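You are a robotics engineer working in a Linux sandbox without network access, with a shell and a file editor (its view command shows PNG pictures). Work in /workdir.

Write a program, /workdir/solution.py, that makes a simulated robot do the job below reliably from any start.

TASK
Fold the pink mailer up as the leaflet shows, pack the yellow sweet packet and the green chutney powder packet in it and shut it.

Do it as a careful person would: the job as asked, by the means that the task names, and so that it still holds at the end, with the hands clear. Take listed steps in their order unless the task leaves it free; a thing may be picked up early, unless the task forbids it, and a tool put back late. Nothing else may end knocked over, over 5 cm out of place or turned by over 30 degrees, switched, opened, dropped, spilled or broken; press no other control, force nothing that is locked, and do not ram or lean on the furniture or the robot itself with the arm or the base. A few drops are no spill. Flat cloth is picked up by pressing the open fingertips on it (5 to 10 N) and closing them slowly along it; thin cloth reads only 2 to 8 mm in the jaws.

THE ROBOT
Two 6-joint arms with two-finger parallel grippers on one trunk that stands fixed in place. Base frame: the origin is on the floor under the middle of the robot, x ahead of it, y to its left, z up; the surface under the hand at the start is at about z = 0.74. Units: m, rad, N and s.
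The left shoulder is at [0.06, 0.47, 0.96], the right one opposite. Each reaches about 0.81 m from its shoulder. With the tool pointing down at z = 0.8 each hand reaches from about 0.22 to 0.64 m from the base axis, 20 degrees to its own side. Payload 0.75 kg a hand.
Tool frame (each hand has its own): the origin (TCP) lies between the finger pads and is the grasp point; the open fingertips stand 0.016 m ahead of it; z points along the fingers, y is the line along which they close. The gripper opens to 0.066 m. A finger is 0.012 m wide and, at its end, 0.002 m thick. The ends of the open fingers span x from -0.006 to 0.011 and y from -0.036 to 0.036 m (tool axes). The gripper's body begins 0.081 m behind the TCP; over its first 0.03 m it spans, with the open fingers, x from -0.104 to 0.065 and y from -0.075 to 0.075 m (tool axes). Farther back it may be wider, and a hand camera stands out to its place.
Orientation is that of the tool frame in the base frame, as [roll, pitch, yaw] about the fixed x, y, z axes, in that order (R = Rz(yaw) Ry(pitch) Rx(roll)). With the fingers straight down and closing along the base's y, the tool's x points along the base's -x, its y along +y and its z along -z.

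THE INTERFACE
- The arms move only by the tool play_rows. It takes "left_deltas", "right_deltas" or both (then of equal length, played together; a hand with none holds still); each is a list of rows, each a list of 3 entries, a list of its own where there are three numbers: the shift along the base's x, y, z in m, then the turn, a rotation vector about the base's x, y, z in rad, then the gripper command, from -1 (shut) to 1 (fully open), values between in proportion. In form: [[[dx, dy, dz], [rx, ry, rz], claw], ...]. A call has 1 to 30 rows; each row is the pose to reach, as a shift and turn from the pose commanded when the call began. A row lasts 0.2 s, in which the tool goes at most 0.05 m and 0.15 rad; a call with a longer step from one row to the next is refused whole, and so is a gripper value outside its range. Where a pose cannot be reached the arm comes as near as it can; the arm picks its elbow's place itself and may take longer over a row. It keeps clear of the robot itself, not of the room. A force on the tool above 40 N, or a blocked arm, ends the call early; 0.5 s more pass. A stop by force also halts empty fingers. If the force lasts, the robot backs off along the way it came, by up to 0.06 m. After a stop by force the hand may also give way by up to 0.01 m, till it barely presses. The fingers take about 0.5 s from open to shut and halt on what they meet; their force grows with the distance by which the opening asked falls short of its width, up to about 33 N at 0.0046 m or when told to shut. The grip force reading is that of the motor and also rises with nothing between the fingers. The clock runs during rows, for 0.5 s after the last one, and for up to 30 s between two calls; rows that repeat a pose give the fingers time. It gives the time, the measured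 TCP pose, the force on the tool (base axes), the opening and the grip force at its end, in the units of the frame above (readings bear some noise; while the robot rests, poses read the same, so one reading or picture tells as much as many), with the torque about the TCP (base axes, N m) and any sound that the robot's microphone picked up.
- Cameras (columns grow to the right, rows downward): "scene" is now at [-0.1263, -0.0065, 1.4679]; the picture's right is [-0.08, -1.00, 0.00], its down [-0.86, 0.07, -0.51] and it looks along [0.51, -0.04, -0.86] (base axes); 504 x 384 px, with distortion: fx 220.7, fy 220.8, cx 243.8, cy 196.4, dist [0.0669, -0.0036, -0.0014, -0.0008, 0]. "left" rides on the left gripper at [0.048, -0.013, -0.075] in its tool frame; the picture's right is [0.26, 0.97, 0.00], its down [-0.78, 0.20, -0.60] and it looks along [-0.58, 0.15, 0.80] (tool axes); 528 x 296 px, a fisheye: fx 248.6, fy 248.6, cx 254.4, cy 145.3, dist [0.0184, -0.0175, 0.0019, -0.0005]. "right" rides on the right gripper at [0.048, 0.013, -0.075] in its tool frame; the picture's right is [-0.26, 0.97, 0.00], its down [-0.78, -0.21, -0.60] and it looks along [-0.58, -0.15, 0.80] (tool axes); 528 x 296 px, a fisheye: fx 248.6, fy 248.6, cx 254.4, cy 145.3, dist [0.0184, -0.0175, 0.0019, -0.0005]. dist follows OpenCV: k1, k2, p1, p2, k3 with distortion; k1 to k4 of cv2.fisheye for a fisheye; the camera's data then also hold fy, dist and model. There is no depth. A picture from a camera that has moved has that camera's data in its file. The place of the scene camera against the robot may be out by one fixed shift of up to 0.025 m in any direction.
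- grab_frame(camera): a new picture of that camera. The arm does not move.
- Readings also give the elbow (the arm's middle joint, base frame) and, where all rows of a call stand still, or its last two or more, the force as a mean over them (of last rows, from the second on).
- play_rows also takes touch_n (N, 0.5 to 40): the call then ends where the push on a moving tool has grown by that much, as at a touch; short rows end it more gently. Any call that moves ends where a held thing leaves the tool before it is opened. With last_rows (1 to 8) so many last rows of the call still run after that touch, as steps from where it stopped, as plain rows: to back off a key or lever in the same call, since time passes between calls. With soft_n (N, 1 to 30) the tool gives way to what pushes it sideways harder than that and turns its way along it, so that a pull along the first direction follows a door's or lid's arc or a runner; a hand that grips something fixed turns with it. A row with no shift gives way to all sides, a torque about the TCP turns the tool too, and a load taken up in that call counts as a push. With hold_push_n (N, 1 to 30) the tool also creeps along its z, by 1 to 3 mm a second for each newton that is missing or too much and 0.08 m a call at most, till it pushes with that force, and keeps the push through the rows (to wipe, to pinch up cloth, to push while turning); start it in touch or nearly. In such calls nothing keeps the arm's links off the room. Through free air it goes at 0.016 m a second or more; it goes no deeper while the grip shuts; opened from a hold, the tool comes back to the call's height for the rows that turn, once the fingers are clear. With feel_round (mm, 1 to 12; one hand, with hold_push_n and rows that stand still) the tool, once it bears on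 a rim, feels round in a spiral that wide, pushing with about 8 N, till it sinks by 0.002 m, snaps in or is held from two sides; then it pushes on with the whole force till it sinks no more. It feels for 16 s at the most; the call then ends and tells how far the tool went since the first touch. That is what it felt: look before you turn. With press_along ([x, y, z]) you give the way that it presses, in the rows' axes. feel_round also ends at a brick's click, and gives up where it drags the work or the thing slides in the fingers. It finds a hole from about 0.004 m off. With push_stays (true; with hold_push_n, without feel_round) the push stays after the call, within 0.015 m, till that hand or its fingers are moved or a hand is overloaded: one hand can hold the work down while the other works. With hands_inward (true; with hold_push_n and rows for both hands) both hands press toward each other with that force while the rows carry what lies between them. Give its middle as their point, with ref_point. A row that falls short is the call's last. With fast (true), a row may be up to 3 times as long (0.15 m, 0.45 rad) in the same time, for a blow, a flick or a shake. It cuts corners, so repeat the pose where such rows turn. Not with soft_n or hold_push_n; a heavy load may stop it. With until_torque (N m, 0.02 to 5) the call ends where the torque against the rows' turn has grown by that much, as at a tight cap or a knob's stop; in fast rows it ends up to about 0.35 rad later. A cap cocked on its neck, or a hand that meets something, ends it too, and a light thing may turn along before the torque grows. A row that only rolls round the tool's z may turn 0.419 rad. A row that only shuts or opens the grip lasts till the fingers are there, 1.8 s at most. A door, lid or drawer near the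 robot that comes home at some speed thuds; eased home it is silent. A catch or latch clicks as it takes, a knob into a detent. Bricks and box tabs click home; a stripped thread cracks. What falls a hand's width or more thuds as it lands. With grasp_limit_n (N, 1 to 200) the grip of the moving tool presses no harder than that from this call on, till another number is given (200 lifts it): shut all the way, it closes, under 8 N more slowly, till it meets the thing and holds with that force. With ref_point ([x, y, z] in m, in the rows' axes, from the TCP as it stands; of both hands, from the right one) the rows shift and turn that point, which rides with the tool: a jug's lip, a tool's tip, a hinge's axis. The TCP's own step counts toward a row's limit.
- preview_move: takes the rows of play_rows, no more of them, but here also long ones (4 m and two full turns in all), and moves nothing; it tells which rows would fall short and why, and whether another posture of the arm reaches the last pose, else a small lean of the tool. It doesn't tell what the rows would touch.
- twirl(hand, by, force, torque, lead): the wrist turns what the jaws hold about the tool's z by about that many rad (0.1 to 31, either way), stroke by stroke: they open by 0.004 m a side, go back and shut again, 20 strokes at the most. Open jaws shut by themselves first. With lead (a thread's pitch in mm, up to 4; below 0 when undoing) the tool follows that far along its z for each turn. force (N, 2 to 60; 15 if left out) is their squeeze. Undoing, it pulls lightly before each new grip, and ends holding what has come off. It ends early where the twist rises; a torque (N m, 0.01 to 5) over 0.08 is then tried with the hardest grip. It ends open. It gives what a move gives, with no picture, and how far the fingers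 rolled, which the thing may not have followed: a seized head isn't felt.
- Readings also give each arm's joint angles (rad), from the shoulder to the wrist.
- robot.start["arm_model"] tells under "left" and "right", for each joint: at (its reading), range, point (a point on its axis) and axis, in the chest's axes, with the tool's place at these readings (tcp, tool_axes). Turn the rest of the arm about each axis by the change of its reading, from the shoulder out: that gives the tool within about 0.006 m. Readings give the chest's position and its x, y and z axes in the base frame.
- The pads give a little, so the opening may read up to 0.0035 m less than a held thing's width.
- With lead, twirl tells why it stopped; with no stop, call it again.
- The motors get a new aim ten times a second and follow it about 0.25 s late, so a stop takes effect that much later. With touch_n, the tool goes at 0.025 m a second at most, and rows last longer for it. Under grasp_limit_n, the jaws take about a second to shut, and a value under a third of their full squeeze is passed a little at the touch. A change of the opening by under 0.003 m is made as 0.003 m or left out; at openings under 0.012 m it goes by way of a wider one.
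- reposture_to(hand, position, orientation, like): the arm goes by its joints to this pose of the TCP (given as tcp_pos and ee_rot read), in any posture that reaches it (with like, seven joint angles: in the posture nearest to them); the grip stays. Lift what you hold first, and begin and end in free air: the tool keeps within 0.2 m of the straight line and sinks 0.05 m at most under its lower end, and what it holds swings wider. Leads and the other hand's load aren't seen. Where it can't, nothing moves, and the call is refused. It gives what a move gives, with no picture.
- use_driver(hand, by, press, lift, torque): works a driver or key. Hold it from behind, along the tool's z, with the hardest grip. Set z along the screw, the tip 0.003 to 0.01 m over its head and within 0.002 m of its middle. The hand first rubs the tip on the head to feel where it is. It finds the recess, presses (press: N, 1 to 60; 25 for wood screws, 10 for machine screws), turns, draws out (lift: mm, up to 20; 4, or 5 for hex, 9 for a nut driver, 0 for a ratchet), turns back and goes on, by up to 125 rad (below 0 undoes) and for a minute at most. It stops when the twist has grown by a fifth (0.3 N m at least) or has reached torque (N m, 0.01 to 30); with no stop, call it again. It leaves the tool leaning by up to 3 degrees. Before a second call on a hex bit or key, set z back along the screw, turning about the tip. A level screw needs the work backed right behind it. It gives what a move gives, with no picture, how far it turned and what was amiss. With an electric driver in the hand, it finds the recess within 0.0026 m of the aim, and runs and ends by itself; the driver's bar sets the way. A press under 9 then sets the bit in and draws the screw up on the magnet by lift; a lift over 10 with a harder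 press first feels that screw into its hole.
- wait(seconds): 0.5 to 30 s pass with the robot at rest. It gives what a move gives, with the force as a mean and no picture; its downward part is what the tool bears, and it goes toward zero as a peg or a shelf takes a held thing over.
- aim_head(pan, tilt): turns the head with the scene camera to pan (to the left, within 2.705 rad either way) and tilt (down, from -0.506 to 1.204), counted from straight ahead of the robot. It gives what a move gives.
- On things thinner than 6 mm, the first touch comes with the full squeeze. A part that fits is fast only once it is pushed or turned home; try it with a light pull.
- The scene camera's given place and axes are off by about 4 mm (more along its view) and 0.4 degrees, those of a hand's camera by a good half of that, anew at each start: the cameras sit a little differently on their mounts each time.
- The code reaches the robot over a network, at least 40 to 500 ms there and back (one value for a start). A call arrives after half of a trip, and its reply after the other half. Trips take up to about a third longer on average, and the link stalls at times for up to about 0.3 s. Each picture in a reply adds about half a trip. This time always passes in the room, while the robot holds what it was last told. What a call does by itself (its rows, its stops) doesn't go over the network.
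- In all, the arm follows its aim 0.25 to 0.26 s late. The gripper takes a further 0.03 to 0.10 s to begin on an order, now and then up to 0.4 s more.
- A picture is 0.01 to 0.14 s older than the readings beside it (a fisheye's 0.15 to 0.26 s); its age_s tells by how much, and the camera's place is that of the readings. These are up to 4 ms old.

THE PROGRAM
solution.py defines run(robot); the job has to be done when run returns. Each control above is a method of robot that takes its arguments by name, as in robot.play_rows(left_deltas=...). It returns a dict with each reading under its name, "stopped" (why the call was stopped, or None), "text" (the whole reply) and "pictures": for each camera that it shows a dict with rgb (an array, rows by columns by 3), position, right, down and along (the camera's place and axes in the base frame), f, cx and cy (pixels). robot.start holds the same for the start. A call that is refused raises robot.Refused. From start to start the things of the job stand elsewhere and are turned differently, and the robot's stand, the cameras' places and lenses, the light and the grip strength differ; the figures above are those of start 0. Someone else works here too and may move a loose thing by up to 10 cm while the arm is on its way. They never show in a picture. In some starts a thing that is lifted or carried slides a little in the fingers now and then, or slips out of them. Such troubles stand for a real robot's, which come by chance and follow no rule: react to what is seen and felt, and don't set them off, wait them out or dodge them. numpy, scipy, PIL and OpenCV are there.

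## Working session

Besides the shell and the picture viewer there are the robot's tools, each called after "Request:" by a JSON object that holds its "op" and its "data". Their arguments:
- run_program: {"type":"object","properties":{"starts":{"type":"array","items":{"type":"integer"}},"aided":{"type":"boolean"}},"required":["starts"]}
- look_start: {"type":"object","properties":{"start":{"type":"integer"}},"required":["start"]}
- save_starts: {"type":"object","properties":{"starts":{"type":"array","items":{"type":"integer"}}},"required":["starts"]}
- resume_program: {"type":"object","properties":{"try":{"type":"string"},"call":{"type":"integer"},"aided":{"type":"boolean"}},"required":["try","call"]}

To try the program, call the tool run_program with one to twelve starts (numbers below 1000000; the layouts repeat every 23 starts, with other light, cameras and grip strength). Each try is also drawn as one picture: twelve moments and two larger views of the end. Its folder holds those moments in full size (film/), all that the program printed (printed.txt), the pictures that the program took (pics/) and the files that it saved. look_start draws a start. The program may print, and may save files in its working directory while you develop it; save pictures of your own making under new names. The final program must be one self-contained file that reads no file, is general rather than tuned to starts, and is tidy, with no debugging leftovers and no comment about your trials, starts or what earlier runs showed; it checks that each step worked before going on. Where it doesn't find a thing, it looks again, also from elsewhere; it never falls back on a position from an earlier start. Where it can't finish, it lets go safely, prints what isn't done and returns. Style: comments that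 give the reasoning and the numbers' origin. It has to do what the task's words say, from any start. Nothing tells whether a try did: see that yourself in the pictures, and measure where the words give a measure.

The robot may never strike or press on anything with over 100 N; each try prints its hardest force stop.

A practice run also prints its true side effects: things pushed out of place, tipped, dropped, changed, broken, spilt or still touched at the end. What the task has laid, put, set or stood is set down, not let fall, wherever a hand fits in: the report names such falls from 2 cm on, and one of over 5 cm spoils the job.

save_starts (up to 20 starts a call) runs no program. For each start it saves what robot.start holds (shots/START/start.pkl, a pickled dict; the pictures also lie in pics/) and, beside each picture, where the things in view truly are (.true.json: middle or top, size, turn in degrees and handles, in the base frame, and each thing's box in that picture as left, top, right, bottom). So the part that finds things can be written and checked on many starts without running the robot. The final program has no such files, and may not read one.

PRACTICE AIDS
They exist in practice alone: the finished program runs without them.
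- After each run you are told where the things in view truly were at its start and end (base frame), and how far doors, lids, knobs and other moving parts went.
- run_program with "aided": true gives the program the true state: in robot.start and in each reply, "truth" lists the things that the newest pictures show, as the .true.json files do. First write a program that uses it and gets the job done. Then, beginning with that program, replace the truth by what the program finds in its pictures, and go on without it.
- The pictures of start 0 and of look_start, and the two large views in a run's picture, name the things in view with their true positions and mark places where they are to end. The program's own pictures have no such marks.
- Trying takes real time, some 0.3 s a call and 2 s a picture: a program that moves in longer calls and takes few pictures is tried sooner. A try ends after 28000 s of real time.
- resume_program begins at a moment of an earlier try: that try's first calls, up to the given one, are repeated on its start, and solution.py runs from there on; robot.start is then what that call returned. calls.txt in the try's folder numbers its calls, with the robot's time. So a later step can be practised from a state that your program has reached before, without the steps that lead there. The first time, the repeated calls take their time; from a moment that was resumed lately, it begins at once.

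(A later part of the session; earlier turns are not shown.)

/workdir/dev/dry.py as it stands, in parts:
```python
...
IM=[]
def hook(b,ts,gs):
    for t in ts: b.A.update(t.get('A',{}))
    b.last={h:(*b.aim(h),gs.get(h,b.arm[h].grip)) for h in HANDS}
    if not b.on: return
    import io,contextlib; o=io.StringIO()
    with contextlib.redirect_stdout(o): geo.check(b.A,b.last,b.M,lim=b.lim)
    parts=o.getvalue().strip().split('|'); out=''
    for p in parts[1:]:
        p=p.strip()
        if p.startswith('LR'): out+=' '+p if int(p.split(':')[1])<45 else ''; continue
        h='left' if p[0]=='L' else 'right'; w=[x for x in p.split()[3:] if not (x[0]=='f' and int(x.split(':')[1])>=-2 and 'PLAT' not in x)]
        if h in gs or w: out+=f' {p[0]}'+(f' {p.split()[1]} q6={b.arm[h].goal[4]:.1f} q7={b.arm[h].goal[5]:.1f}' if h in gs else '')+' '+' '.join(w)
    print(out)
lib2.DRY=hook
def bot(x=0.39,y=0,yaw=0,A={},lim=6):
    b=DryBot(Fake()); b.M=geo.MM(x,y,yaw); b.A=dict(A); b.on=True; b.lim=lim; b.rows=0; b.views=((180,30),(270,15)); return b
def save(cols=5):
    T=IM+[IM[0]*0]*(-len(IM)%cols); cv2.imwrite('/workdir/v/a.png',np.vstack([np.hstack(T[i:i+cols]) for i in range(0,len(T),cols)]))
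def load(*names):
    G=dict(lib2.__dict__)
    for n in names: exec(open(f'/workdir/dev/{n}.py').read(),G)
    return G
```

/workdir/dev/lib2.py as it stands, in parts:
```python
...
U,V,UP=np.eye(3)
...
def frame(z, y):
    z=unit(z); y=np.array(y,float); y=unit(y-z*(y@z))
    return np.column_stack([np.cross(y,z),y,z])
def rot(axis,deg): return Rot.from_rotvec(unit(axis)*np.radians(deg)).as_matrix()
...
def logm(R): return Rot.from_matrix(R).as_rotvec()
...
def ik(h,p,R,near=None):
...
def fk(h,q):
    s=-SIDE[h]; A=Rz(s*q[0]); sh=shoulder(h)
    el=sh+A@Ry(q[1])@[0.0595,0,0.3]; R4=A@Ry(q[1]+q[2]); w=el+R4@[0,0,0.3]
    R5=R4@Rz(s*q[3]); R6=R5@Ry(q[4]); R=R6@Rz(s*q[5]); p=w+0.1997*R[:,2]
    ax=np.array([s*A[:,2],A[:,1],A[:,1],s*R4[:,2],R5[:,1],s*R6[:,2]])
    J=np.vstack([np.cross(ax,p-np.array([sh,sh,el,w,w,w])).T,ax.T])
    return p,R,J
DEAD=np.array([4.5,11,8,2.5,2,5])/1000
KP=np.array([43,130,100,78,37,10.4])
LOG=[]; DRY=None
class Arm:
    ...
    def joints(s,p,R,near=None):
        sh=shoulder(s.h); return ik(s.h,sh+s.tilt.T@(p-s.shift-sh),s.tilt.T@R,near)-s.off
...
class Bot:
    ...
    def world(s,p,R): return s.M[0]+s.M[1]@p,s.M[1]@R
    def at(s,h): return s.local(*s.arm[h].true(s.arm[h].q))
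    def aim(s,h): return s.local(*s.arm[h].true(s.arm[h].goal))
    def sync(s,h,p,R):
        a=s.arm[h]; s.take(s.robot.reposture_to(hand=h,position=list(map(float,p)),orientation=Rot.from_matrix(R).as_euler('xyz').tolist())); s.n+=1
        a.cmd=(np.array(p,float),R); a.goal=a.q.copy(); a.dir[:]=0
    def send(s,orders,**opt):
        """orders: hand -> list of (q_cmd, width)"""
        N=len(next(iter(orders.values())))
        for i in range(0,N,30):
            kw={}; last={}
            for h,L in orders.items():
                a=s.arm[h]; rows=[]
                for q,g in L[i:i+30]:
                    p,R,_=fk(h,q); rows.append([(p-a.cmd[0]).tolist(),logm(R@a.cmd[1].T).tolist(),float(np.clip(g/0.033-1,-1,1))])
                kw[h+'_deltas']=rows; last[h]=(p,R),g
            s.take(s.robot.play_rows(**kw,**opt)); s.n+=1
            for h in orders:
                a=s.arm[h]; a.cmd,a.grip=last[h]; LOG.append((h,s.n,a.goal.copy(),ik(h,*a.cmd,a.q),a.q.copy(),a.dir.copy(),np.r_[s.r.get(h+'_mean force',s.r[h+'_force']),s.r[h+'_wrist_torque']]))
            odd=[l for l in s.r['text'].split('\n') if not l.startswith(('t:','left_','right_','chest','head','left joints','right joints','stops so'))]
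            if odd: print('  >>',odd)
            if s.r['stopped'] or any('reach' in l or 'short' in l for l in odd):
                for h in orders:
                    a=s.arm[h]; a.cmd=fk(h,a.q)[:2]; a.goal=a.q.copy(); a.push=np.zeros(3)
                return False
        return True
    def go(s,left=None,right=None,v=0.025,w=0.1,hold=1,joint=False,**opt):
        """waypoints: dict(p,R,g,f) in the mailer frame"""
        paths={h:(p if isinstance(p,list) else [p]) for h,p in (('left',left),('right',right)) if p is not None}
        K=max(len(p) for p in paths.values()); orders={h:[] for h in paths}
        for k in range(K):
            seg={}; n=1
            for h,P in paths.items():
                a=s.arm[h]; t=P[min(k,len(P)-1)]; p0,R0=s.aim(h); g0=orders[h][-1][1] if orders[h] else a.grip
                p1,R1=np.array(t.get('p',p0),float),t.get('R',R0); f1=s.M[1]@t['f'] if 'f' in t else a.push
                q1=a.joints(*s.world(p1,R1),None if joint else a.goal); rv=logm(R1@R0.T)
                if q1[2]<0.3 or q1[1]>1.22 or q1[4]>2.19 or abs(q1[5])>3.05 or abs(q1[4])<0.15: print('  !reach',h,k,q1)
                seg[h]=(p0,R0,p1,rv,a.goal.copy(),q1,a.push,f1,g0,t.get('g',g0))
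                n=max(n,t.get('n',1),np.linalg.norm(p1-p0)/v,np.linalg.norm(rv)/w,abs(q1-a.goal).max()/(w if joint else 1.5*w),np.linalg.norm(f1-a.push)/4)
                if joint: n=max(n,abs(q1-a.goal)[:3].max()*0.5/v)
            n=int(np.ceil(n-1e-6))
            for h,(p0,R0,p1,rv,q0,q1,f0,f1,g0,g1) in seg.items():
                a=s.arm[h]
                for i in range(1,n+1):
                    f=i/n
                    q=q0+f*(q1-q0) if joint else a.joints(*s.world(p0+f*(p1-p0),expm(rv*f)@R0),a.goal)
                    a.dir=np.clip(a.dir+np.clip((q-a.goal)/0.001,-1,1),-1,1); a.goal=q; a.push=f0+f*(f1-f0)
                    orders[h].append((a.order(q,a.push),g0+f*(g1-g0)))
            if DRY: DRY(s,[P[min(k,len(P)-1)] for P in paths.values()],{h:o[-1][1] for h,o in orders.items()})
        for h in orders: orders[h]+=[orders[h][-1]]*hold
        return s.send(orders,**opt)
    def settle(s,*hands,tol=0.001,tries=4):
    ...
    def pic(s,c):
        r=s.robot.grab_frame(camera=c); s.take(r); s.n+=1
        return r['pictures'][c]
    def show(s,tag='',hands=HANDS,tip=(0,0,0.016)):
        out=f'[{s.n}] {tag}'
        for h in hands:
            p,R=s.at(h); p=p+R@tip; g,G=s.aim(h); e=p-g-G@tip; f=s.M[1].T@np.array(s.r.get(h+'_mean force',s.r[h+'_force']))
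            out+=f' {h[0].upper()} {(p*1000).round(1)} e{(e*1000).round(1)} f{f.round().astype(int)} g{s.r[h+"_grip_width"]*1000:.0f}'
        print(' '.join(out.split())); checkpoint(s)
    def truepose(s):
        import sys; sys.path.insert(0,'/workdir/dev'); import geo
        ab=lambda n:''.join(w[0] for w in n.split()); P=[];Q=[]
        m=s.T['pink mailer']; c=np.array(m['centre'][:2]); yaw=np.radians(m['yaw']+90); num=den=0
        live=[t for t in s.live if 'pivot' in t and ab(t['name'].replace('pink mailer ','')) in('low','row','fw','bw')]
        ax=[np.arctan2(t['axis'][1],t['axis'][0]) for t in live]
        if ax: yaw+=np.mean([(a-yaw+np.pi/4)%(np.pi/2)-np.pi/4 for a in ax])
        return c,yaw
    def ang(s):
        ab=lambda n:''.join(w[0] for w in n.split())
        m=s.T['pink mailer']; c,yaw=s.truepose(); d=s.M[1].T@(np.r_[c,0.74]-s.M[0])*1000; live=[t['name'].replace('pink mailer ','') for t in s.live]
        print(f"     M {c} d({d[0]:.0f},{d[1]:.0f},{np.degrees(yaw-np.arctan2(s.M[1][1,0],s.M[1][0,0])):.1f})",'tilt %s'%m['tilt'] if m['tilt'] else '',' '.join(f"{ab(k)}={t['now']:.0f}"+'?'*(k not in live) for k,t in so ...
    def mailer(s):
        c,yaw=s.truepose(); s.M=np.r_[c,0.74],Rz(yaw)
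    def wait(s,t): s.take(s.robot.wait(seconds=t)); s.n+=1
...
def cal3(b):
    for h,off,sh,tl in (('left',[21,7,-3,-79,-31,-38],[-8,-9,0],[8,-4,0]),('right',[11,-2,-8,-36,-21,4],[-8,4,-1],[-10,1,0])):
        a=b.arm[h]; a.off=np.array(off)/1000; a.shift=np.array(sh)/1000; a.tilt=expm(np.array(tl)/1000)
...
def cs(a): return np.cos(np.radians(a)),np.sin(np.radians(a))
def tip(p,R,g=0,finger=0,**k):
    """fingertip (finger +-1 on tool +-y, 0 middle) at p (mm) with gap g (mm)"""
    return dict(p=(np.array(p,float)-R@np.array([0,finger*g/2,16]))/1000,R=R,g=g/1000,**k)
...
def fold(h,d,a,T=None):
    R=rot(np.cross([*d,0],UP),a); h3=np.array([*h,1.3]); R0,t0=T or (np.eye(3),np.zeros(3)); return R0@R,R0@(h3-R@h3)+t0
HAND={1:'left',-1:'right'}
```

```bash
cd /workdir; python3 - <<'E'
s=open('dev/lib2.py').read()
s=s.replace("""        N=len(next(iter(orders.values())))
        for i in range(0,N,30):""","""        prev={h:s.arm[h].cmd for h in orders}; first={h:fk(h,L[0][0])[:2] for h,L in orders.items()}
        n=int(max(max(np.linalg.norm(first[h][0]-prev[h][0])/0.045,np.linalg.norm(logm(first[h][1]@prev[h][1].T))/0.14) for h in orders))
        if n:
            print('  bridge',n)
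            for h,L in orders.items(): q0=ik(h,*prev[h],L[0][0]); orders[h]=[(q0+(L[0][0]-q0)*(i+1)/(n+2),L[0][1]) for i in range(n+1)]+L
        N=len(next(iter(orders.values())))
        for i in range(0,N,30):""")
s=s.replace("""            n=int(np.ceil(n-1e-6))
""","""            n=int(np.ceil(n-1e-6))
            if joint:
                for h,(p0,R0,p1,rv,q0,q1,*_) in seg.items():
                    Rs=[fk(h,q0+f*(q1-q0))[1] for f in np.linspace(0,1,9)]
                    n=max(n,int(np.ceil(8*max(np.linalg.norm(logm(A@B.T)) for A,B in zip(Rs,Rs[1:]))/0.13)))
                if DRY:
                    for f in (0.2,0.4,0.6,0.8):
                        for h,(p0,R0,p1,rv,q0,q1,*_) in seg.items(): s.arm[h].goal=q0+f*(q1-q0)
                        DRY(s,[],{h:g[8]+f*(g[9]-g[8]) for h,g in seg.items()},True)
                    for h,g in seg.items(): s.arm[h].goal=g[4].copy()
""")
open('dev/lib2.py','w').write(s)
s=open('dev/dry.py').read()
s=s.replace("def hook(b,ts,gs):","def hook(b,ts,gs,quiet=False):")
s=s.replace("""        if h in gs or w: out+=f' {p[0]}'+(f' {p.split()[1]} q6={b.arm[h].goal[4]:.1f} q7={b.arm[h].goal[5]:.1f}' if h in gs else '')+' '+' '.join(w)
    print(out)""","""        q=b.arm[h].goal; odd=h in gs and (int(p.split()[1][1:])>575 or q[4]<0.4 or q[4]>2.1 or abs(q[5])>2.8 or abs(q[3])>2.9)
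        if odd or w: out+=f' {p[0]}{(b.aim(h)[0]*1000).round().astype(int)}'.replace('  ',' ')+(f' {p.split()[1]} q5={q[3]:.1f} q6={q[4]:.1f} q7={q[5]:.1f}' if odd else '')+' '+' '.join(w)
    if out: print('~' if quiet else '',out)""")
open('dev/dry.py','w').write(s)
E
cat > dev/st.py <<'E'
K={1:'l',-1:'r'}
def one(b,s,path,**k): return b.go(**{HAND[s]:path},**k)
def both(b,f,**k): return b.go(**{HAND[s]:f(s) for s in (1,-1)},**k)
def lean(s,tilt,back=0,roll=0):
    """tool leaning toward its own side by tilt and toward the lid by back; roll 0: D405 to the lid, 90: to the other hand, 180: to the robot"""
    return rot(V,back)@rot(U,-s*tilt)@rot(UP,-s*roll)@frame([0,0,-1],[0,1,0])
def fly(b,**t): return b.go(**t,joint=True,v=0.04,w=0.13,hold=0)
def fly1(b,s,t): return fly(b,**{HAND[s]:t})
def press(b,s,at,R,f=3):
    one(b,s,[tip([*at,14],R)],hold=0); one(b,s,[tip([*at,2],R),dict(f=[0,0,-f])],v=0.005)
def unpress(b,s,up=30):
    p,R=b.aim(HAND[s]); one(b,s,[dict(f=[0,0,0]),dict(p=p+[0,0,up/1000])],hold=0)
def finger_at(b,s,finger):
    p,R=b.at(HAND[s]); return 1000*p+R@[0,finger*b.r[HAND[s]+'_grip_width']*500,16]
def scoop(b,s,edge,out,R,finger,bite=4):
    """edge: point of the card's edge; out: its outward normal"""
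    edge=np.array(edge,float); out=np.array(out,float); h=HAND[s]; a=b.arm[h]
    one(b,s,[tip(edge+6*out+14*UP,R,66,finger)],hold=0)
    for w in (-4,-7):
        one(b,s,[tip(edge+6*out+w*UP,R,66,finger)],v=0.004); at=finger_at(b,s,finger) if not DRY else edge+6*out; print('touch',at.round(1))
        if at[2]>w+1 or DRY: break
    gap=(at-edge)@out; g=66-2*(gap+bite)/abs(R[:,1]@out)
    t=tip(at-1.5*UP,R,66,finger); a.goal=a.joints(*b.world(t['p'],R),a.goal)
    one(b,s,tip(at-1.5*UP-(gap+bite)*out,R,g,finger,n=4),hold=2); b.show('closed',[h],(0,finger*g/2000,0.016)); b.ang()
    return g
def polar(hinge,out,r,a):
    c,n=cs(a); return np.array(hinge,float)+r*(c*np.array(out,float)+n*UP)
def fork(s,theta,r,v,pitch=0,lead=0,tool=None,g=66,gap=0,**kw):
    """lower fingertip behind the back wall/lid (at theta), r from its hinge"""
    c,n=cs(pitch); R=rot(U,s*lead)@frame([-n,-s*c,0],[0,0,-s])
    p=fold((56.5,0),(1,0),theta); return tip(p[0]@[56.5+r,s*v,-gap]+p[1],fold((56.5,0),(1,0),theta if tool is None else tool)[0]@R,g,s,A={'bw':theta},**kw)
def lift_lid(b,s):
    h=HAND[s]; k=K[s]; out=s*V
    RH=lean(-s,25,-10,170)
    fly(b,**{HAND[-s]:tip([150,-s*45,70],RH),h:tip([180,s*140,70],lean(s,15),66,s)})
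    press(b,-s,[150,-s*45],RH)
    g=scoop(b,s,[180,s*132.8,0],out,lean(s,15),s); F=(0,s*g/2000,0.016); H=[180,s*79.5,0]
    for L in (((4,49,17),(10,49,22)),((20,49,32),(30,48,42)),((38,44,55),(38,36,57))):
        one(b,s,[tip(polar(H,out,r,a),lean(s,t),g,s,A={k+'lw':a}) for a,r,t in L],v=0.004); b.show(f'{L[-1]}',[h],F); b.ang()
    b.pic(h)
    one(b,s,[tip([176,s*100,8],lean(s,58),66,s,A={k+'lw':30}),tip([176,s*90,4],lean(s,58),66,s)],v=0.006); F=(0,s*0.033,0.016); b.show('under',[h],F); b.ang(); b.pic(h)
    unpress(b,-s,25); RH=lean(-s,15,0,160)
    one(b,-s,tip([-10,-s*15,30],RH)); press(b,-s,[-10,-s*15],RH); b.show('held'); b.ang()
    one(b,s,[fork(s,5,119,90,0,30),fork(s,10,119,88,0,27),fork(s,16,117,78,3,22)],v=0.006); b.show('16',[h],F); b.pic(h); b.ang()
    one(b,s,[fork(s,26,110,70,10,15),fork(s,38,100,68,15,12)],v=0.012); b.show('38',[h],F); b.ang()
    one(b,s,[fork(s,55,80,68,20,10),fork(s,70,70,68,22,10),fork(s,85,70,68,22,10)],v=0.012); b.show('85',[h],F); b.ang(); b.pic(h)
    b.wait(6)
    one(b,s,[fork(s,70,70,68,22,10),fork(s,55,80,68,20,10),fork(s,42,95,68,20,10),fork(s,42,125,160,20,10)],v=0.02); b.A['bw']=48; b.A[k+'lw']=15; b.show('rest',[h],F); b.ang()
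    unpress(b,-s,50)
E
cat > dev/p2.py <<'E'
from dry import *
G=load('st'); b=bot(0.33); 
for s in (1,-1): b.sync(HAND[s],*b.world(np.array([0,s*0.16,0.2]),G['lean'](s,10)))
G['lift_lid'](b,1); save(6)
E
cd dev; time python3 p2.py
```

```text
  L[180 111 20] f+/tab:-4
touch [180.  138.8   0. ]
  L[180 111 20] f+/llw:-3
-- closed
  L[180 111 25] f+/llw:-3
-- (10, 49, 22)
  L[180 115 42] f+/llw:-3
-- (30, 48, 42)
-- (38, 36, 57)
-- under
-- held
-- 16
-- 38
  LR f-/rail:32
  LR f-/rail:24
  LR f-/rail:26
-- 85
  LR f-/rail:24
  LR f-/rail:32
-- rest
real	0m7.017s
user	0m6.979s
sys	0m0.152s
```

```bash
cd /workdir; cat > dev/e8.py <<'E'
def run(robot):
    b=Bot(robot); cal3(b); b.mailer()
    for s in (1,-1): b.sync(HAND[s],*b.world(np.array([0,s*0.16,0.2]),lean(s,10)))
    lift_lid(b,1)
E
./mk lib2 st e8
```

```text
(no output)
```

Request:
{"op": "run_program", "data": {"starts": [3], "aided": true}}

```text
start 3: the program ran to its end; ended at 48 s after 26 calls; force stops 0; side effects: none; picture: runs/021_start3/film.png
truly, at the start (base frame, m): pink mailer middle [0.334, -0.015, 0.741], turned -90.0 degrees; yellow sweet packet middle [0.421, 0.314, 0.751], turned 158.0 degrees; pink mailer inside top [0.338, -0.015, 0.743], turned -90.0 degrees; green chutney powder packet middle [0.551, -0.204, 0.749], turned -39.0 degrees; pink mailer left wall top middle [0.334, 0.143, 0.741], turned to 0.0 degrees (shut 90.0, open 0.0); pink mailer left inner wall middle [0.334, 0.177, 0.741], turned to 0.0 degrees (shut 90.0, open 0.0); pink mailer left back ear middle [0.421, 0.098, 0.741], turned to 0.0 degrees (shut 90.0, open 0.0); pink mailer left outer wall middle [0.334, 0.108, 0.741], turned to -0.0 degrees (shut 90.0, open 0.0); pink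 mailer left lid wing middle [0.509, 0.088, 0.741], turned to 0.0 degrees (shut 90.0, open 0.0); pink mailer left front ear middle [0.248, 0.098, 0.741], turned to -0.0 degrees (shut 90.0, open 0.0); pink mailer back wall middle [0.423, -0.015, 0.741], turned to -0.0 degrees (shut 90.0, open 0.0); pink mailer lid middle [0.509, -0.015, 0.741], turned to -0.0 degrees (shut 90.0, open 0.0); pink mailer front wall middle [0.247, -0.015, 0.741], turned to 0.0 degrees (shut 90.0, open 0.0); pink mailer tuck flap middle [0.592, -0.015, 0.741], turned to -0.0 degrees (shut 90.0, open 0.0); pink mailer right back ear middle [0.421, -0.127, 0.741], turned to 0.0 degrees (shut 90.0, open 0.0); pink mailer right outer wall middle [0.334, -0.137, 0.741], turned to -0.0 degrees (shut 90.0, open 0.0)
truly, at the end (base frame, m): pink mailer middle [0.335, -0.015, 0.742], turned -90.0 degrees; yellow sweet packet middle [0.421, 0.314, 0.751], turned 158.0 degrees; pink mailer inside top [0.339, -0.015, 0.743], turned -90.0 degrees; green chutney powder packet middle [0.551, -0.204, 0.749], turned -39.0 degrees; pink mailer front wall middle [0.247, -0.014, 0.742], turned to 0.0 degrees (shut 90.0, open 0.0); pink mailer back wall middle [0.423, -0.015, 0.742], turned to -0.0 degrees (shut 90.0, open 0.0); pink mailer right outer wall middle [0.334, -0.137, 0.742], turned to 0.0 degrees (shut 90.0, open 0.0); pink mailer left back ear middle [0.422, 0.097, 0.742], turned to 0.0 degrees (shut 90.0, open 0.0); pink mailer right front ear middle [0.247, -0.127, 0.742], turned to 0.0 degrees (shut 90.0, open 0.0); pink mailer left lid wing middle [0.51, 0.087, 0.742], turned to 0.0 degrees (shut 90.0, open 0.0); pink mailer right back ear middle [0.421, -0.128, 0.742], turned to 0.0 degrees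 (shut 90.0, open 0.0); pink mailer right wall top middle [0.334, -0.172, 0.742], turned to -0.0 degrees (shut 90.0, open 0.0); pink mailer left outer wall middle [0.335, 0.108, 0.742], turned to 0.0 degrees (shut 90.0, open 0.0); pink mailer left front ear middle [0.248, 0.098, 0.742], turned to 0.0 degrees (shut 90.0, open 0.0); pink mailer left wall top middle [0.335, 0.143, 0.742], turned to -0.0 degrees (shut 90.0, open 0.0); pink mailer left inner wall middle [0.335, 0.177, 0.742], turned to -0.0 degrees (shut 90.0, open 0.0)
truly, parts that move: pink mailer left wall top turns from 90 (shut) to 0 (open) degrees: 0 at the start, 0 to 0 on the way, -0 at the end; pink mailer left inner wall turns from 90 (shut) to 0 (open) degrees: 0 at the start, 0 to 0 on the way, -0 at the end; pink mailer left back ear turns from 90 (shut) to 0 (open) degrees: 0 at the start, 0 to 0 on the way, 0 at the end; pink mailer left outer wall turns from 90 (shut) to 0 (open) degrees: -0 at the start, -0 to -0 on the way, 0 at the end; pink mailer left lid wing turns from 90 (shut) to 0 (open) degrees: 0 at the start, 0 to 1.3 on the way, 0 at the end; pink mailer left front ear turns from 90 (shut) to 0 (open) degrees: -0 at the start, -0 to -0 on the way, 0 at the end; pink mailer back wall turns from 90 (shut) to 0 (open) degrees: -0 at the start, -0 to -0 on the way, -0 at the end; pink mailer lid turns from 90 (shut) to 0 (open) degrees: -0 at the start, -0 to -0 on the way, 0 at the end
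touch [176.6 140.4  -0.9]
[8] closed L [178.7 131.2 -0.8] e[2.1 2.4 1.5] f[0 3 6] g43
     M [ 0.335 -0.014] d(1,1,0.0)  
[9] (10, 49, 22) L [179.1 129.6 3.7] e[-0.9 1.9 -4.8] f[ 5 -4 -2] g42
     M [ 0.335 -0.014] d(1,1,0.0)  llw=1
[10] (30, 48, 42) L [180.3 122.3 20.8] e[ 0.2 1.2 -3.2] f[ 4 -2 -2] g42
     M [ 0.335 -0.014] d(1,1,0.0)  llw=1
[11] (38, 36, 57) L [180.4 107.6 22.7] e[ 0.4 -0.2 0.5] f[-3 2 2] g42
     M [ 0.335 -0.014] d(1,1,0.0)  llw=1
[13] under L [177.4 89.8 4.9] e[ 1.3 -0.2 0.9] f[-3 2 1] g66
     M [ 0.335 -0.014] d(1,1,0.0)  llw=1
[18] held L [177.2 72.5 33. ] e[ 1.2 -0. 1. ] f[-4 2 1] g66 R [-11.6 -13.9 1.8] e[-1.6 1. -0.3] f[ 0 -1 10] g0
     M [ 0.335 -0.014] d(1,1,-0.6)  llw=1
[19] 16 L [169.3 79.3 29.5] e[-0.1 1.3 -2.8] f[2 1 0] g66
     M [ 0.335 -0.014] d(1,1,-0.6)  
[21] 38 L [135.1 68.1 58.4] e[-1. 0.1 -3.5] f[ 4 -2 -3] g66
     M [ 0.335 -0.014] d(1,1,-0.6)  
[22] 85 L [64.6 67.5 70. ] e[ 0.7 -0.5 -0.9] f[ 2 -1 -3] g66
     M [ 0.335 -0.014] d(1,1,-0.6)  
[25] rest L [149.6 161. 80.8] e[-0.7 1. -3.2] f[ 4 -1 -3] g66
     M [ 0.335 -0.014] d(1,1,-0.6)
```

```bash
cd /workdir; cat > dev/e9.py <<'E'
def probe(b,s,edge,out,R,finger,name,pre=1.0,steps=(0,3,6,9,12)):
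    h=HAND[s]; a=b.arm[h]; edge=np.array(edge,float); out=np.array(out,float); o=''
    def st():
        p=finger_at(b,s,finger)-edge; c,y=b.truepose(); d=b.M[1].T@(np.r_[c,0.74]-b.M[0])*1000
        return f"({p@out:.1f},{p[2]:.1f}) d{d@out:.0f} f{(b.M[1].T@b.r.get(h+'_mean force',b.r[h+'_force']))@out:.0f} w{b.T[name]['now']:.1f} |"
    one(b,s,[tip(edge+7*out+14*UP,R,66,finger)],hold=0)
    one(b,s,[tip(edge+7*out-4*UP,R,66,finger)],v=0.004); at=finger_at(b,s,finger); o=st(); gap=(at-edge)@out
    t=tip(at-pre*UP,R,66,finger); a.goal=a.joints(*b.world(t['p'],R),a.goal)
    for bite in steps:
        g=66-2*(gap+bite)/abs(R[:,1]@out); p=at-pre*UP-(gap+bite)*out
        one(b,s,tip(p,R,g,finger,n=2),hold=2); o+=f' b{bite}'+st()
    b.pic(h); o+='\n  lift '
    for u in (3,6,10,15): one(b,s,[tip(p+u*UP,R,g,finger,n=2)],hold=1); o+=st()
    print(name,edge,o); b.pic(h)
    one(b,s,[tip(edge+12*out+20*UP,R,66,finger)],hold=0)
def run(robot):
    b=Bot(robot); cal3(b); b.mailer(); s=1; h='left'
    for s in (-1,1): b.sync(HAND[s],*b.world(np.array([0,s*0.16,0.2]),lean(s,10)))
    RH=lean(-s,25,-10,170)
    fly(b,**{HAND[-s]:tip([150,-s*45,70],RH),h:tip([180,s*140,70],lean(s,15),66,s)})
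    press(b,-s,[150,-s*45],RH,5); b.pic(h); b.mailer(); b.show('hold')
    probe(b,s,[180,132.8,0],V,lean(s,15),s,'left lid wing')
    probe(b,s,[195,133,0],V,lean(s,15),s,'left lid wing',steps=(0,4,8))
E
./mk lib2 st e9
```

```text
(no output)
```

Request:
{"op": "run_program", "data": {"starts": [3], "aided": true}}

```text
start 3: the program ran to its end; ended at 41 s after 32 calls; force stops 0; side effects: sweet box lid is still touched; picture: runs/022_start3/film.png
truly, at the start (base frame, m): pink mailer middle [0.334, -0.015, 0.741], turned -90.0 degrees; yellow sweet packet middle [0.421, 0.314, 0.751], turned 158.0 degrees; pink mailer inside top [0.338, -0.015, 0.743], turned -90.0 degrees; green chutney powder packet middle [0.551, -0.204, 0.749], turned -39.0 degrees; pink mailer left wall top middle [0.334, 0.143, 0.741], turned to 0.0 degrees (shut 90.0, open 0.0); pink mailer left inner wall middle [0.334, 0.177, 0.741], turned to 0.0 degrees (shut 90.0, open 0.0); pink mailer left back ear middle [0.421, 0.098, 0.741], turned to 0.0 degrees (shut 90.0, open 0.0); pink mailer left outer wall middle [0.334, 0.108, 0.741], turned to -0.0 degrees (shut 90.0, open 0.0); pink mailer left lid wing middle [0.509, 0.088, 0.741], turned to 0.0 degrees (shut 90.0, open 0.0); pink mailer left front ear middle [0.248, 0.098, 0.741], turned to -0.0 degrees (shut 90.0, open 0.0); pink mailer back wall middle [0.423, -0.015, 0.741], turned to -0.0 degrees (shut 90.0, open 0.0); pink mailer lid middle [0.509, -0.015, 0.741], turned to -0.0 degrees (shut 90.0, open 0.0); pink mailer front wall middle [0.247, -0.015, 0.741], turned to 0.0 degrees (shut 90.0, open 0.0); pink mailer tuck flap middle [0.592, -0.015, 0.741], turned to -0.0 degrees (shut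 90.0, open 0.0); pink mailer right back ear middle [0.421, -0.127, 0.741], turned to 0.0 degrees (shut 90.0, open 0.0); pink mailer right outer wall middle [0.334, -0.137, 0.741], turned to -0.0 degrees (shut 90.0, open 0.0)
truly, at the end (base frame, m): pink mailer middle [0.337, -0.012, 0.742], turned -91.0 degrees; yellow sweet packet middle [0.421, 0.314, 0.751], turned 158.0 degrees; pink mailer inside top [0.341, -0.012, 0.743], turned -91.0 degrees; green chutney powder packet middle [0.551, -0.204, 0.749], turned -39.0 degrees; pink mailer left lid wing middle [0.514, 0.087, 0.742], turned to 1.1 degrees (shut 90.0, open 0.0); pink mailer right lid wing middle [0.509, -0.119, 0.742], turned to 0.1 degrees (shut 90.0, open 0.0); pink mailer lid middle [0.511, -0.016, 0.741], turned to 0.0 degrees (shut 90.0, open 0.0); pink mailer back wall middle [0.425, -0.014, 0.741], turned to -0.0 degrees (shut 90.0, open 0.0); pink mailer right back ear middle [0.421, -0.126, 0.742], turned to 0.0 degrees (shut 90.0, open 0.0); pink mailer left back ear middle [0.426, 0.099, 0.742], turned to 0.0 degrees (shut 90.0, open 0.0); pink mailer tuck flap middle [0.594, -0.018, 0.742], turned to 0.0 degrees (shut 90.0, open 0.0); pink mailer right outer wall middle [0.334, -0.134, 0.742], turned to 0.0 degrees (shut 90.0, open 0.0); pink mailer right wall top middle [0.333, -0.169, 0.742], turned to -0.0 degrees (shut 90.0, open 0.0); pink mailer left outer wall middle [0.34, 0.111, 0.742], turned to -0.0 degrees (shut 90.0, open 0.0); pink mailer left wall top middle [0.341, 0.146, 0.742], turned to -0.0 degrees (shut 90.0, open 0.0); pink mailer right inner wall middle [0.332, -0.203, 0.742], turned to -0.0 degrees (shut 90.0, open 0.0)
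truly, parts that move: pink mailer left wall top turns from 90 (shut) to 0 (open) degrees: 0 at the start, 0 to 0 on the way, -0 at the end; pink mailer left inner wall turns from 90 (shut) to 0 (open) degrees: 0 at the start, 0 to 0 on the way, -0 at the end; pink mailer left back ear turns from 90 (shut) to 0 (open) degrees: 0 at the start, 0 to 0 on the way, 0 at the end; pink mailer left outer wall turns from 90 (shut) to 0 (open) degrees: -0 at the start, -0 to -0 on the way, -0 at the end; pink mailer left lid wing turns from 90 (shut) to 0 (open) degrees: 0 at the start, 0 to 4.5 on the way, 1.1 at the end; pink mailer left front ear turns from 90 (shut) to 0 (open) degrees: -0 at the start, -0 to -0 on the way, -0 at the end; pink mailer back wall turns from 90 (shut) to 0 (open) degrees: -0 at the start, -0 to -0 on the way, -0 at the end; pink mailer lid turns from 90 (shut) to 0 (open) degrees: -0 at the start, -0 to -0 on the way, 0 at the end
[6] hold L [180.3 106.6 78.7] e[ 0.2 -1.5 0.1] f[-4 3 0] g66 R [151.8 -45.2 2. ] e[ 1.8 -0.2 -0. ] f[-2 -3 15] g0
left lid wing [180.  132.8   0. ] (8.2,-0.9) d0 f6 w0.0 | b0(-0.3,-1.0) d0 f1 w0.0 | b3(-1.0,-0.9) d0 f4 w-0.0 | b6(-1.2,-1.0) d1 f6 w0.0 | b9(-1.6,-0.9) d2 f6 w-0.0 | b12(-2.2,-1.0) d2 f5 w0.0 |
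  lift (-2.3,-1.1) d2 f3 w0.0 |(-1.8,-0.9) d2 f-2 w0.1 |(-2.0,0.8) d2 f-1 w1.8 |(-8.4,7.0) d2 f-2 w1.3 |
left lid wing [195. 133.   0.] (7.2,-1.0) d2 f6 w1.3 | b0(-0.2,-0.8) d2 f-1 w1.3 | b4(-2.3,-0.9) d2 f1 w1.1 | b8(-3.1,-0.3) d3 f2 w1.4 |
  lift (-3.1,2.5) d3 f-1 w4.5 |(-2.9,1.6) d3 f-3 w1.1 |(-3.8,5.5) d3 f-3 w1.1 |(-3.4,8.9) d3 f-2 w1.1 |
```

```bash
cd /workdir; sed -i 's/KP=np.array(\[43,130,100,78,37,10.4\])/KP=np.array([43,265,227,78,37,10.4])/' dev/lib2.py
cat > dev/e9.py <<'E'
def probe(b,s,hinge,out,L,R,finger,name,N=3.5,angles=(3,6,10,14),P=10):
    h=HAND[s]; a=b.arm[h]; hinge=np.array(hinge,float); out=np.array(out,float); edge=hinge+L*out; side=np.cross(UP,out)
    def st():
        p=finger_at(b,s,finger)-edge; c,y=b.truepose(); d=b.M[1].T@(np.r_[c,0.74]-b.M[0])*1000
        return f"({p@out:.1f},{p@side:.1f},{p[2]:.1f}) d{d[0]:.0f},{d[1]:.0f} w{b.T[name]['now']:.1f} |"
    one(b,s,[tip(edge+5*out+14*UP,R,66,finger)],hold=0)
    one(b,s,[tip(edge+5*out-3*UP,R,66,finger)],v=0.004); at=finger_at(b,s,finger); o=st()
    b.go(**{h:tip(edge+(at[2]-1.5)*UP,R,66,finger,f=-N*out,n=4),HAND[-s]:dict(f=N*out-P*UP)},hold=2); o+=st()
    for t in angles: one(b,s,[tip(polar(hinge,out,L,t),R,66,finger,n=2)],hold=1); o+=st()
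    print(name,N,o); b.pic(h)
    b.go(**{h:tip(polar(hinge,out,L+2,t),R,66,finger,f=0*out,n=2),HAND[-s]:dict(f=-P*UP)},hold=0)
    one(b,s,[tip(edge+12*out+20*UP,R,66,finger)],hold=0); print('   rest',b.T[name]['now'])
def run(robot):
    b=Bot(robot); cal3(b); b.mailer(); s=1; h='left'
    for s in (-1,1): b.sync(HAND[s],*b.world(np.array([0,s*0.16,0.2]),lean(s,10)))
    RH=lean(-s,25,-10,170)
    fly(b,**{HAND[-s]:tip([170,-s*45,70],RH),h:tip([180,s*140,70],lean(s,15),66,s)})
    press(b,-s,[170,-s*45],RH,10); b.pic(h); b.mailer(); b.show('hold')
    probe(b,s,[180,79.5,0],V,53.3,lean(s,15),s,'left lid wing')
    one(b,s,tip([82,150,40],lean(s,15),66,s)); b.pic(h)
    unpress(b,-s); RH=lean(-s,15,0,160); one(b,-s,tip([30,-s*15,30],RH)); press(b,-s,[30,-s*15],RH,10); b.mailer()
    probe(b,s,[82,87.4,0],V,50.1,lean(s,15),s,'left back ear')
    one(b,s,tip([0,230,40],lean(s,15),66,s)); b.pic(h); b.mailer()
    probe(b,s,[0,90.8,0],V,129.5,lean(s,15),s,'left outer wall',2.5,(1.5,3,5,8))
E
./mk lib2 st e9
```

```text
(no output)
```

Request:
{"op": "run_program", "data": {"starts": [3], "aided": true}}

```text
start 3: the program ran to its end; ended at 56 s after 44 calls; force stops 0; side effects: sweet box is still touched; picture: runs/023_start3/film.png
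truly, at the start (base frame, m): pink mailer middle [0.334, -0.015, 0.741], turned -90.0 degrees; yellow sweet packet middle [0.421, 0.314, 0.751], turned 158.0 degrees; pink mailer inside top [0.338, -0.015, 0.743], turned -90.0 degrees; green chutney powder packet middle [0.551, -0.204, 0.749], turned -39.0 degrees; pink mailer left wall top middle [0.334, 0.143, 0.741], turned to 0.0 degrees (shut 90.0, open 0.0); pink mailer left inner wall middle [0.334, 0.177, 0.741], turned to 0.0 degrees (shut 90.0, open 0.0); pink mailer left back ear middle [0.421, 0.098, 0.741], turned to 0.0 degrees (shut 90.0, open 0.0); pink mailer left outer wall middle [0.334, 0.108, 0.741], turned to -0.0 degrees (shut 90.0, open 0.0); pink mailer left lid wing middle [0.509, 0.088, 0.741], turned to 0.0 degrees (shut 90.0, open 0.0); pink mailer left front ear middle [0.248, 0.098, 0.741], turned to -0.0 degrees (shut 90.0, open 0.0); pink mailer back wall middle [0.423, -0.015, 0.741], turned to -0.0 degrees (shut 90.0, open 0.0); pink mailer lid middle [0.509, -0.015, 0.741], turned to -0.0 degrees (shut 90.0, open 0.0); pink mailer front wall middle [0.247, -0.015, 0.741], turned to 0.0 degrees (shut 90.0, open 0.0); pink mailer tuck flap middle [0.592, -0.015, 0.741], turned to -0.0 degrees (shut 90.0, open 0.0); pink mailer right back ear middle [0.421, -0.127, 0.741], turned to 0.0 degrees (shut 90.0, open 0.0); pink mailer right outer wall middle [0.334, -0.137, 0.741], turned to -0.0 degrees (shut 90.0, open 0.0)
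truly, at the end (base frame, m): pink mailer middle [0.335, -0.013, 0.741], turned -90.0 degrees; yellow sweet packet middle [0.421, 0.314, 0.751], turned 158.0 degrees; pink mailer inside top [0.339, -0.013, 0.743], turned -90.0 degrees; pink mailer left inner wall middle [0.335, 0.179, 0.743], turned to 1.1 degrees (shut 90.0, open 0.0); pink mailer left wall top middle [0.335, 0.144, 0.742], turned to 1.0 degrees (shut 90.0, open 0.0); pink mailer back wall middle [0.424, -0.013, 0.742], turned to 0.0 degrees (shut 90.0, open 0.0); pink mailer left outer wall middle [0.335, 0.109, 0.742], turned to 0.3 degrees (shut 90.0, open 0.0); pink mailer right outer wall middle [0.335, -0.136, 0.742], turned to 0.0 degrees (shut 90.0, open 0.0); pink mailer right back ear middle [0.422, -0.125, 0.742], turned to 0.0 degrees (shut 90.0, open 0.0); pink mailer front wall middle [0.248, -0.013, 0.742], turned to 0.0 degrees (shut 90.0, open 0.0); pink mailer left front ear middle [0.249, 0.099, 0.742], turned to 0.0 degrees (shut 90.0, open 0.0); pink mailer left back ear middle [0.422, 0.099, 0.742], turned to 0.0 degrees (shut 90.0, open 0.0); pink mailer right wall top middle [0.335, -0.17, 0.742], turned to -0.0 degrees (shut 90.0, open 0.0); pink mailer right front ear middle [0.249, -0.126, 0.742], turned to 0.0 degrees (shut 90.0, open 0.0); pink mailer lid middle [0.51, -0.013, 0.742], turned to -0.0 degrees (shut 90.0, open 0.0); pink mailer right lid wing middle [0.51, -0.116, 0.742], turned to 0.0 degrees (shut 90.0, open 0.0)
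truly, parts that move: pink mailer left wall top turns from 90 (shut) to 0 (open) degrees: 0 at the start, 0 to 1.7 on the way, 1 at the end; pink mailer left inner wall turns from 90 (shut) to 0 (open) degrees: 0 at the start, 0 to 1.5 on the way, 1.1 at the end; pink mailer left back ear turns from 90 (shut) to 0 (open) degrees: 0 at the start, 0 to 11 on the way, 0 at the end; pink mailer left outer wall turns from 90 (shut) to 0 (open) degrees: -0 at the start, -0 to 2.4 on the way, 0.3 at the end; pink mailer left lid wing turns from 90 (shut) to 0 (open) degrees: 0 at the start, 0 to 6.7 on the way, 0.3 at the end; pink mailer left front ear turns from 90 (shut) to 0 (open) degrees: -0 at the start, -0 to -0 on the way, 0 at the end; pink mailer back wall turns from 90 (shut) to 0 (open) degrees: -0 at the start, -0 to -0 on the way, 0 at the end; pink mailer lid turns from 90 (shut) to 0 (open) degrees: -0 at the start, -0 to -0 on the way, -0 at the end
[6] hold L [180.3 107.1 78.2] e[ 0.3 -1. -0.4] f[-5 4 -1] g66 R [171.7 -44.4 2.3] e[1.6 0.5 0.3] f[0 0 9] g0
left lid wing 3.5 (6.1,2.4,-0.7) d0,0 w0.0 |(-0.9,2.4,-0.9) d0,0 w-0.0 |(-0.8,2.6,-0.6) d0,0 w0.3 |(-0.9,2.6,-0.3) d0,0 w0.7 |(-1.2,2.6,2.3) d0,0 w3.4 |(-1.4,2.6,5.5) d0,0 w6.7 |
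   rest 0.3
left back ear 3.5 (3.6,-0.9,-0.9) d0,0 w0.0 |(0.1,-0.5,-0.9) d0,0 w-0.0 |(0.1,-0.3,-0.7) d0,0 w0.2 |(0.2,-0.3,1.1) d0,0 w2.1 |(-0.2,-0.2,4.9) d0,0 w6.5 |(-0.7,-0.3,9.1) d0,0 w11.0 |
   rest 0.0
left outer wall 2.5 (5.2,0.9,-0.6) d0,0 w0.0 |(5.3,0.8,-0.8) d0,0 w0.0 |(-1.1,0.5,2.6) d0,0 w0.9 |(-1.5,0.6,5.9) d0,0 w1.7 |(-1.7,0.4,9.7) d0,0 w2.4 |(-6.7,1.2,18.0) d0,0 w0.3 |
   rest 0.3
```

```bash
cd /workdir; python3 - <<'E'
s=open('dev/st.py').read()
a=s.index('def scoop'); c=s.index('def polar')
s=s[:a]+'''def scoop(b,s,hinge,out,L,tool,finger,name,angles,N=3.5,P=10):
    """tool(angle) gives the orientation"""
    hinge=np.array(hinge,float); out=np.array(out,float); edge=hinge+L*out; h=HAND[s]; R=tool(0); side=np.cross(UP,out)
    def st():
        if DRY: return ''
        p=finger_at(b,s,finger)-hinge; c,y=b.truepose(); d=b.M[1].T@(np.r_[c,0.74]-b.M[0])*1000
        return f"(r{np.hypot(p@out,p[2]):.1f},a{np.degrees(np.arctan2(p[2],p@out)):.1f},s{p@side:.1f}) d{d[0]:.0f},{d[1]:.0f} w{b.T[name]['now']:.1f} |"
    one(b,s,[tip(edge+5*out+14*UP,R,66,finger)],hold=0)
    for w in (-3,-6):
        one(b,s,[tip(edge+5*out+w*UP,R,66,finger)],v=0.004); at=finger_at(b,s,finger) if not DRY else edge+5*out
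        if at[2]>w+1 or DRY: break
    o=st(); g=66-2*((at-edge)@out+1.5)/abs(R[:,1]@out)
    b.go(**{h:tip(edge-1.5*out+(at[2]-1.5)*UP,R,g,finger,f=-N*out,n=4),HAND[-s]:dict(f=N*out-P*UP)},hold=2); o+=st()
    for T in angles:
        b.go(**{h:[tip(polar(hinge,out,L-1.5,t),tool(t),g,finger,f=polar([0,0,0],out,-N,t)+polar([0,0,0],out,2,t+90),n=2,A={ab(name):t}) for t in T],
            HAND[-s]:[dict(f=N*cs(t)[0]*out-P*UP) for t in T]},v=0.004); o+=st()
    print(name,o); b.show('scooped',[h]); b.pic(h)
    b.go(**{h:tip(polar(hinge,out,L+3,T[-1]-8),tool(T[-1]),g,finger,f=0*out,n=3,A={ab(name):T[-1]/2}),HAND[-s]:dict(f=-P*UP)},hold=1); b.ang()
    return g
def ab(n): return ''.join(w[0] for w in n.split())
WORD={1:'left ',-1:'right '}
'''+s[c:]
a=s.index("    g=scoop(b,s,[180"); c=s.index("    one(b,s,[tip([176,s*100,8]")
s=s[:a]+'''    scoop(b,s,[180,s*79.5,0],out,53.3,lambda t:lean(s,15+t*0.8),s,WORD[s]+'lid wing',((5,12),(20,),(28,36)))
    one(b,s,[tip([178,s*142,12],lean(s,55),66,s),tip([178,s*130,5],lean(s,58),66,s)],v=0.01); b.pic(h); b.ang()
'''+s[c:]
s=s.replace("def press(b,s,at,R,f=3)","def press(b,s,at,R,f=10)").replace("tip([150,-s*45,70],RH)","tip([170,-s*45,70],RH)").replace("press(b,-s,[150,-s*45],RH)","press(b,-s,[170,-s*45],RH)")
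s=s.replace("tip([176,s*100,8],lean(s,58)","tip([176,s*100,5],lean(s,58)").replace("tip([176,s*90,4],lean(s,58)","tip([176,s*90,3],lean(s,58)")
open('dev/st.py','w').write(s)
E
cd dev; python3 p2.py; cd ..; ./mk lib2 st e8
```

```text
  L[180 110 21] f+/tab:-3
left lid wing 
-- scooped
-- under
-- held
-- 16
-- 38
  LR f-/rail:32
  LR f-/rail:24
  LR f-/rail:26
-- 85
  LR f-/rail:24
  LR f-/rail:32
-- rest
```

Request:
{"op": "run_program", "data": {"starts": [3], "aided": true}}

```text
start 3: the program ran to its end; ended at 54 s after 29 calls; force stops 0; side effects: none; picture: runs/024_start3/film.png
truly, at the start (base frame, m): pink mailer middle [0.334, -0.015, 0.741], turned -90.0 degrees; yellow sweet packet middle [0.421, 0.314, 0.751], turned 158.0 degrees; pink mailer inside top [0.338, -0.015, 0.743], turned -90.0 degrees; green chutney powder packet middle [0.551, -0.204, 0.749], turned -39.0 degrees; pink mailer left wall top middle [0.334, 0.143, 0.741], turned to 0.0 degrees (shut 90.0, open 0.0); pink mailer left inner wall middle [0.334, 0.177, 0.741], turned to 0.0 degrees (shut 90.0, open 0.0); pink mailer left back ear middle [0.421, 0.098, 0.741], turned to 0.0 degrees (shut 90.0, open 0.0); pink mailer left outer wall middle [0.334, 0.108, 0.741], turned to -0.0 degrees (shut 90.0, open 0.0); pink mailer left lid wing middle [0.509, 0.088, 0.741], turned to 0.0 degrees (shut 90.0, open 0.0); pink mailer left front ear middle [0.248, 0.098, 0.741], turned to -0.0 degrees (shut 90.0, open 0.0); pink mailer back wall middle [0.423, -0.015, 0.741], turned to -0.0 degrees (shut 90.0, open 0.0); pink mailer lid middle [0.509, -0.015, 0.741], turned to -0.0 degrees (shut 90.0, open 0.0); pink mailer front wall middle [0.247, -0.015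, 0.741], turned to 0.0 degrees (shut 90.0, open 0.0); pink mailer tuck flap middle [0.592, -0.015, 0.741], turned to -0.0 degrees (shut 90.0, open 0.0); pink mailer right back ear middle [0.421, -0.127, 0.741], turned to 0.0 degrees (shut 90.0, open 0.0); pink mailer right outer wall middle [0.334, -0.137, 0.741], turned to -0.0 degrees (shut 90.0, open 0.0)
truly, at the end (base frame, m): pink mailer middle [0.33, -0.022, 0.741], turned -91.0 degrees; yellow sweet packet middle [0.421, 0.314, 0.751], turned 158.0 degrees; pink mailer inside top [0.334, -0.022, 0.743], turned -91.0 degrees; pink mailer left lid wing middle [0.481, 0.079, 0.814], turned to 7.2 degrees (shut 90.0, open 0.0); pink mailer back wall middle [0.412, -0.023, 0.76], turned to 36.3 degrees (shut 90.0, open 0.0); pink mailer front wall middle [0.243, -0.021, 0.742], turned to 0.2 degrees (shut 90.0, open 0.0); pink mailer left back ear middle [0.412, 0.09, 0.759], turned to 0.0 degrees (shut 90.0, open 0.0); pink mailer right outer wall middle [0.329, -0.144, 0.742], turned to 0.7 degrees (shut 90.0, open 0.0); pink mailer right back ear middle [0.409, -0.135, 0.76], turned to 1.2 degrees (shut 90.0, open 0.0); pink mailer right front ear middle [0.242, -0.133, 0.742], turned to 1.4 degrees (shut 90.0, open 0.0); pink mailer left outer wall middle [0.332, 0.101, 0.742], turned to 0.0 degrees (shut 90.0, open 0.0); pink mailer lid middle [0.481, -0.024, 0.812], turned to 0.7 degrees (shut 90.0, open 0.0); pink mailer right wall top middle [0.328, -0.179, 0.742], turned to 0.3 degrees (shut 90.0, open 0.0); pink mailer left front ear middle [0.245, 0.092, 0.742], turned to 0.0 degrees (shut 90.0, open 0.0); pink mailer left inner wall middle [0.333, 0.17, 0.742], turned to -0.0 degrees (shut 90.0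, open 0.0); pink mailer left wall top middle [0.332, 0.136, 0.742], turned to -0.0 degrees (shut 90.0, open 0.0)
truly, parts that move: pink mailer left wall top turns from 90 (shut) to 0 (open) degrees: 0 at the start, 0 to 0 on the way, -0 at the end; pink mailer left inner wall turns from 90 (shut) to 0 (open) degrees: 0 at the start, 0 to 0 on the way, -0 at the end; pink mailer left back ear turns from 90 (shut) to 0 (open) degrees: 0 at the start, 0 to 0 on the way, 0 at the end; pink mailer left outer wall turns from 90 (shut) to 0 (open) degrees: -0 at the start, -0 to -0 on the way, 0 at the end; pink mailer left lid wing turns from 90 (shut) to 0 (open) degrees: 0 at the start, 0 to 20.1 on the way, 7.2 at the end; pink mailer left front ear turns from 90 (shut) to 0 (open) degrees: -0 at the start, -0 to -0 on the way, 0 at the end; pink mailer back wall turns from 90 (shut) to 0 (open) degrees: -0 at the start, -0 to 73.6 on the way, 36.3 at the end; pink mailer lid turns from 90 (shut) to 0 (open) degrees: -0 at the start, -0 to 7.9 on the way, 0.7 at the end
left lid wing (r59.1,a-0.7,s2.7) d0,0 w0.0 |(r52.6,a-0.9,s2.1) d0,0 w-0.0 |(r52.2,a5.1,s2.0) d0,0 w6.0 |(r52.1,a12.8,s2.1) d0,0 w13.3 |(r35.9,a49.3,s15.1) d0,0 w3.7 |
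[11] scooped L [164.3 84.5 44.7] e[-15.7 -18.5 -3.4] f[ 5 -3 -3] g51
     M [ 0.334 -0.015] d(0,0,0.0)  llw=4
     M [ 0.334 -0.015] d(0,0,0.0)  llw=4
[16] under L [180. 96.9 1.6] e[ 3.9 6.9 -1.4] f[-4 4 1] g66
     M [ 0.335 -0.015] d(1,0,0.0)  llw=20
[21] held L [176.1 73.1 30.6] e[ 0. 0.7 -0.4] f[-3 2 1] g66 R [-11.1 -14.8 1.9] e[-1.2 0.1 -0.2] f[-1 -1 13] g0
     M [ 0.331 -0.021] d(-3,-6,-0.6)  bw=4 llw=13 l=1 rbe=1 rfe=1 rlw=1? row=1
[22] 16 L [170.1 82.5 25.7] e[ 0.7 4.5 -6.6] f[ 1 1 -1] g66
     M [ 0.331 -0.021] d(-3,-6,-0.6)  bw=10 llw=15 l=5 rbe=1 rfe=1 rlw=1? row=1
[24] 38 L [146.2 78.6 58.6] e[10. 10.7 -3.3] f[ 6 0 -4] g66
     M [ 0.331 -0.021] d(-3,-6,-0.6)  bw=29 llw=13 l=8 rbe=1 rfe=1 rlw=1? row=1
[25] 85 L [76.2 75.6 73.8] e[12.3 7.6 2.8] f[ 4 1 -1] g66
     M [ 0.331 -0.021] d(-3,-6,-0.6)  bw=74 llw=13 l=5 rbe=1 rfe=1 rlw=1? row=1
[28] rest L [149.6 160.5 80.5] e[-0.7 0.5 -3.5] f[ 4 -2 -3] g66
     M [ 0.331 -0.021] d(-3,-6,-0.6)  bw=36 llw=7 l=1 rbe=1 rfe=1 rlw=1? row=1
```

```bash
cd /workdir
python3 dev/sheet.py last 3 0.8
```

```text
/workdir/runs/024_start3 6
```

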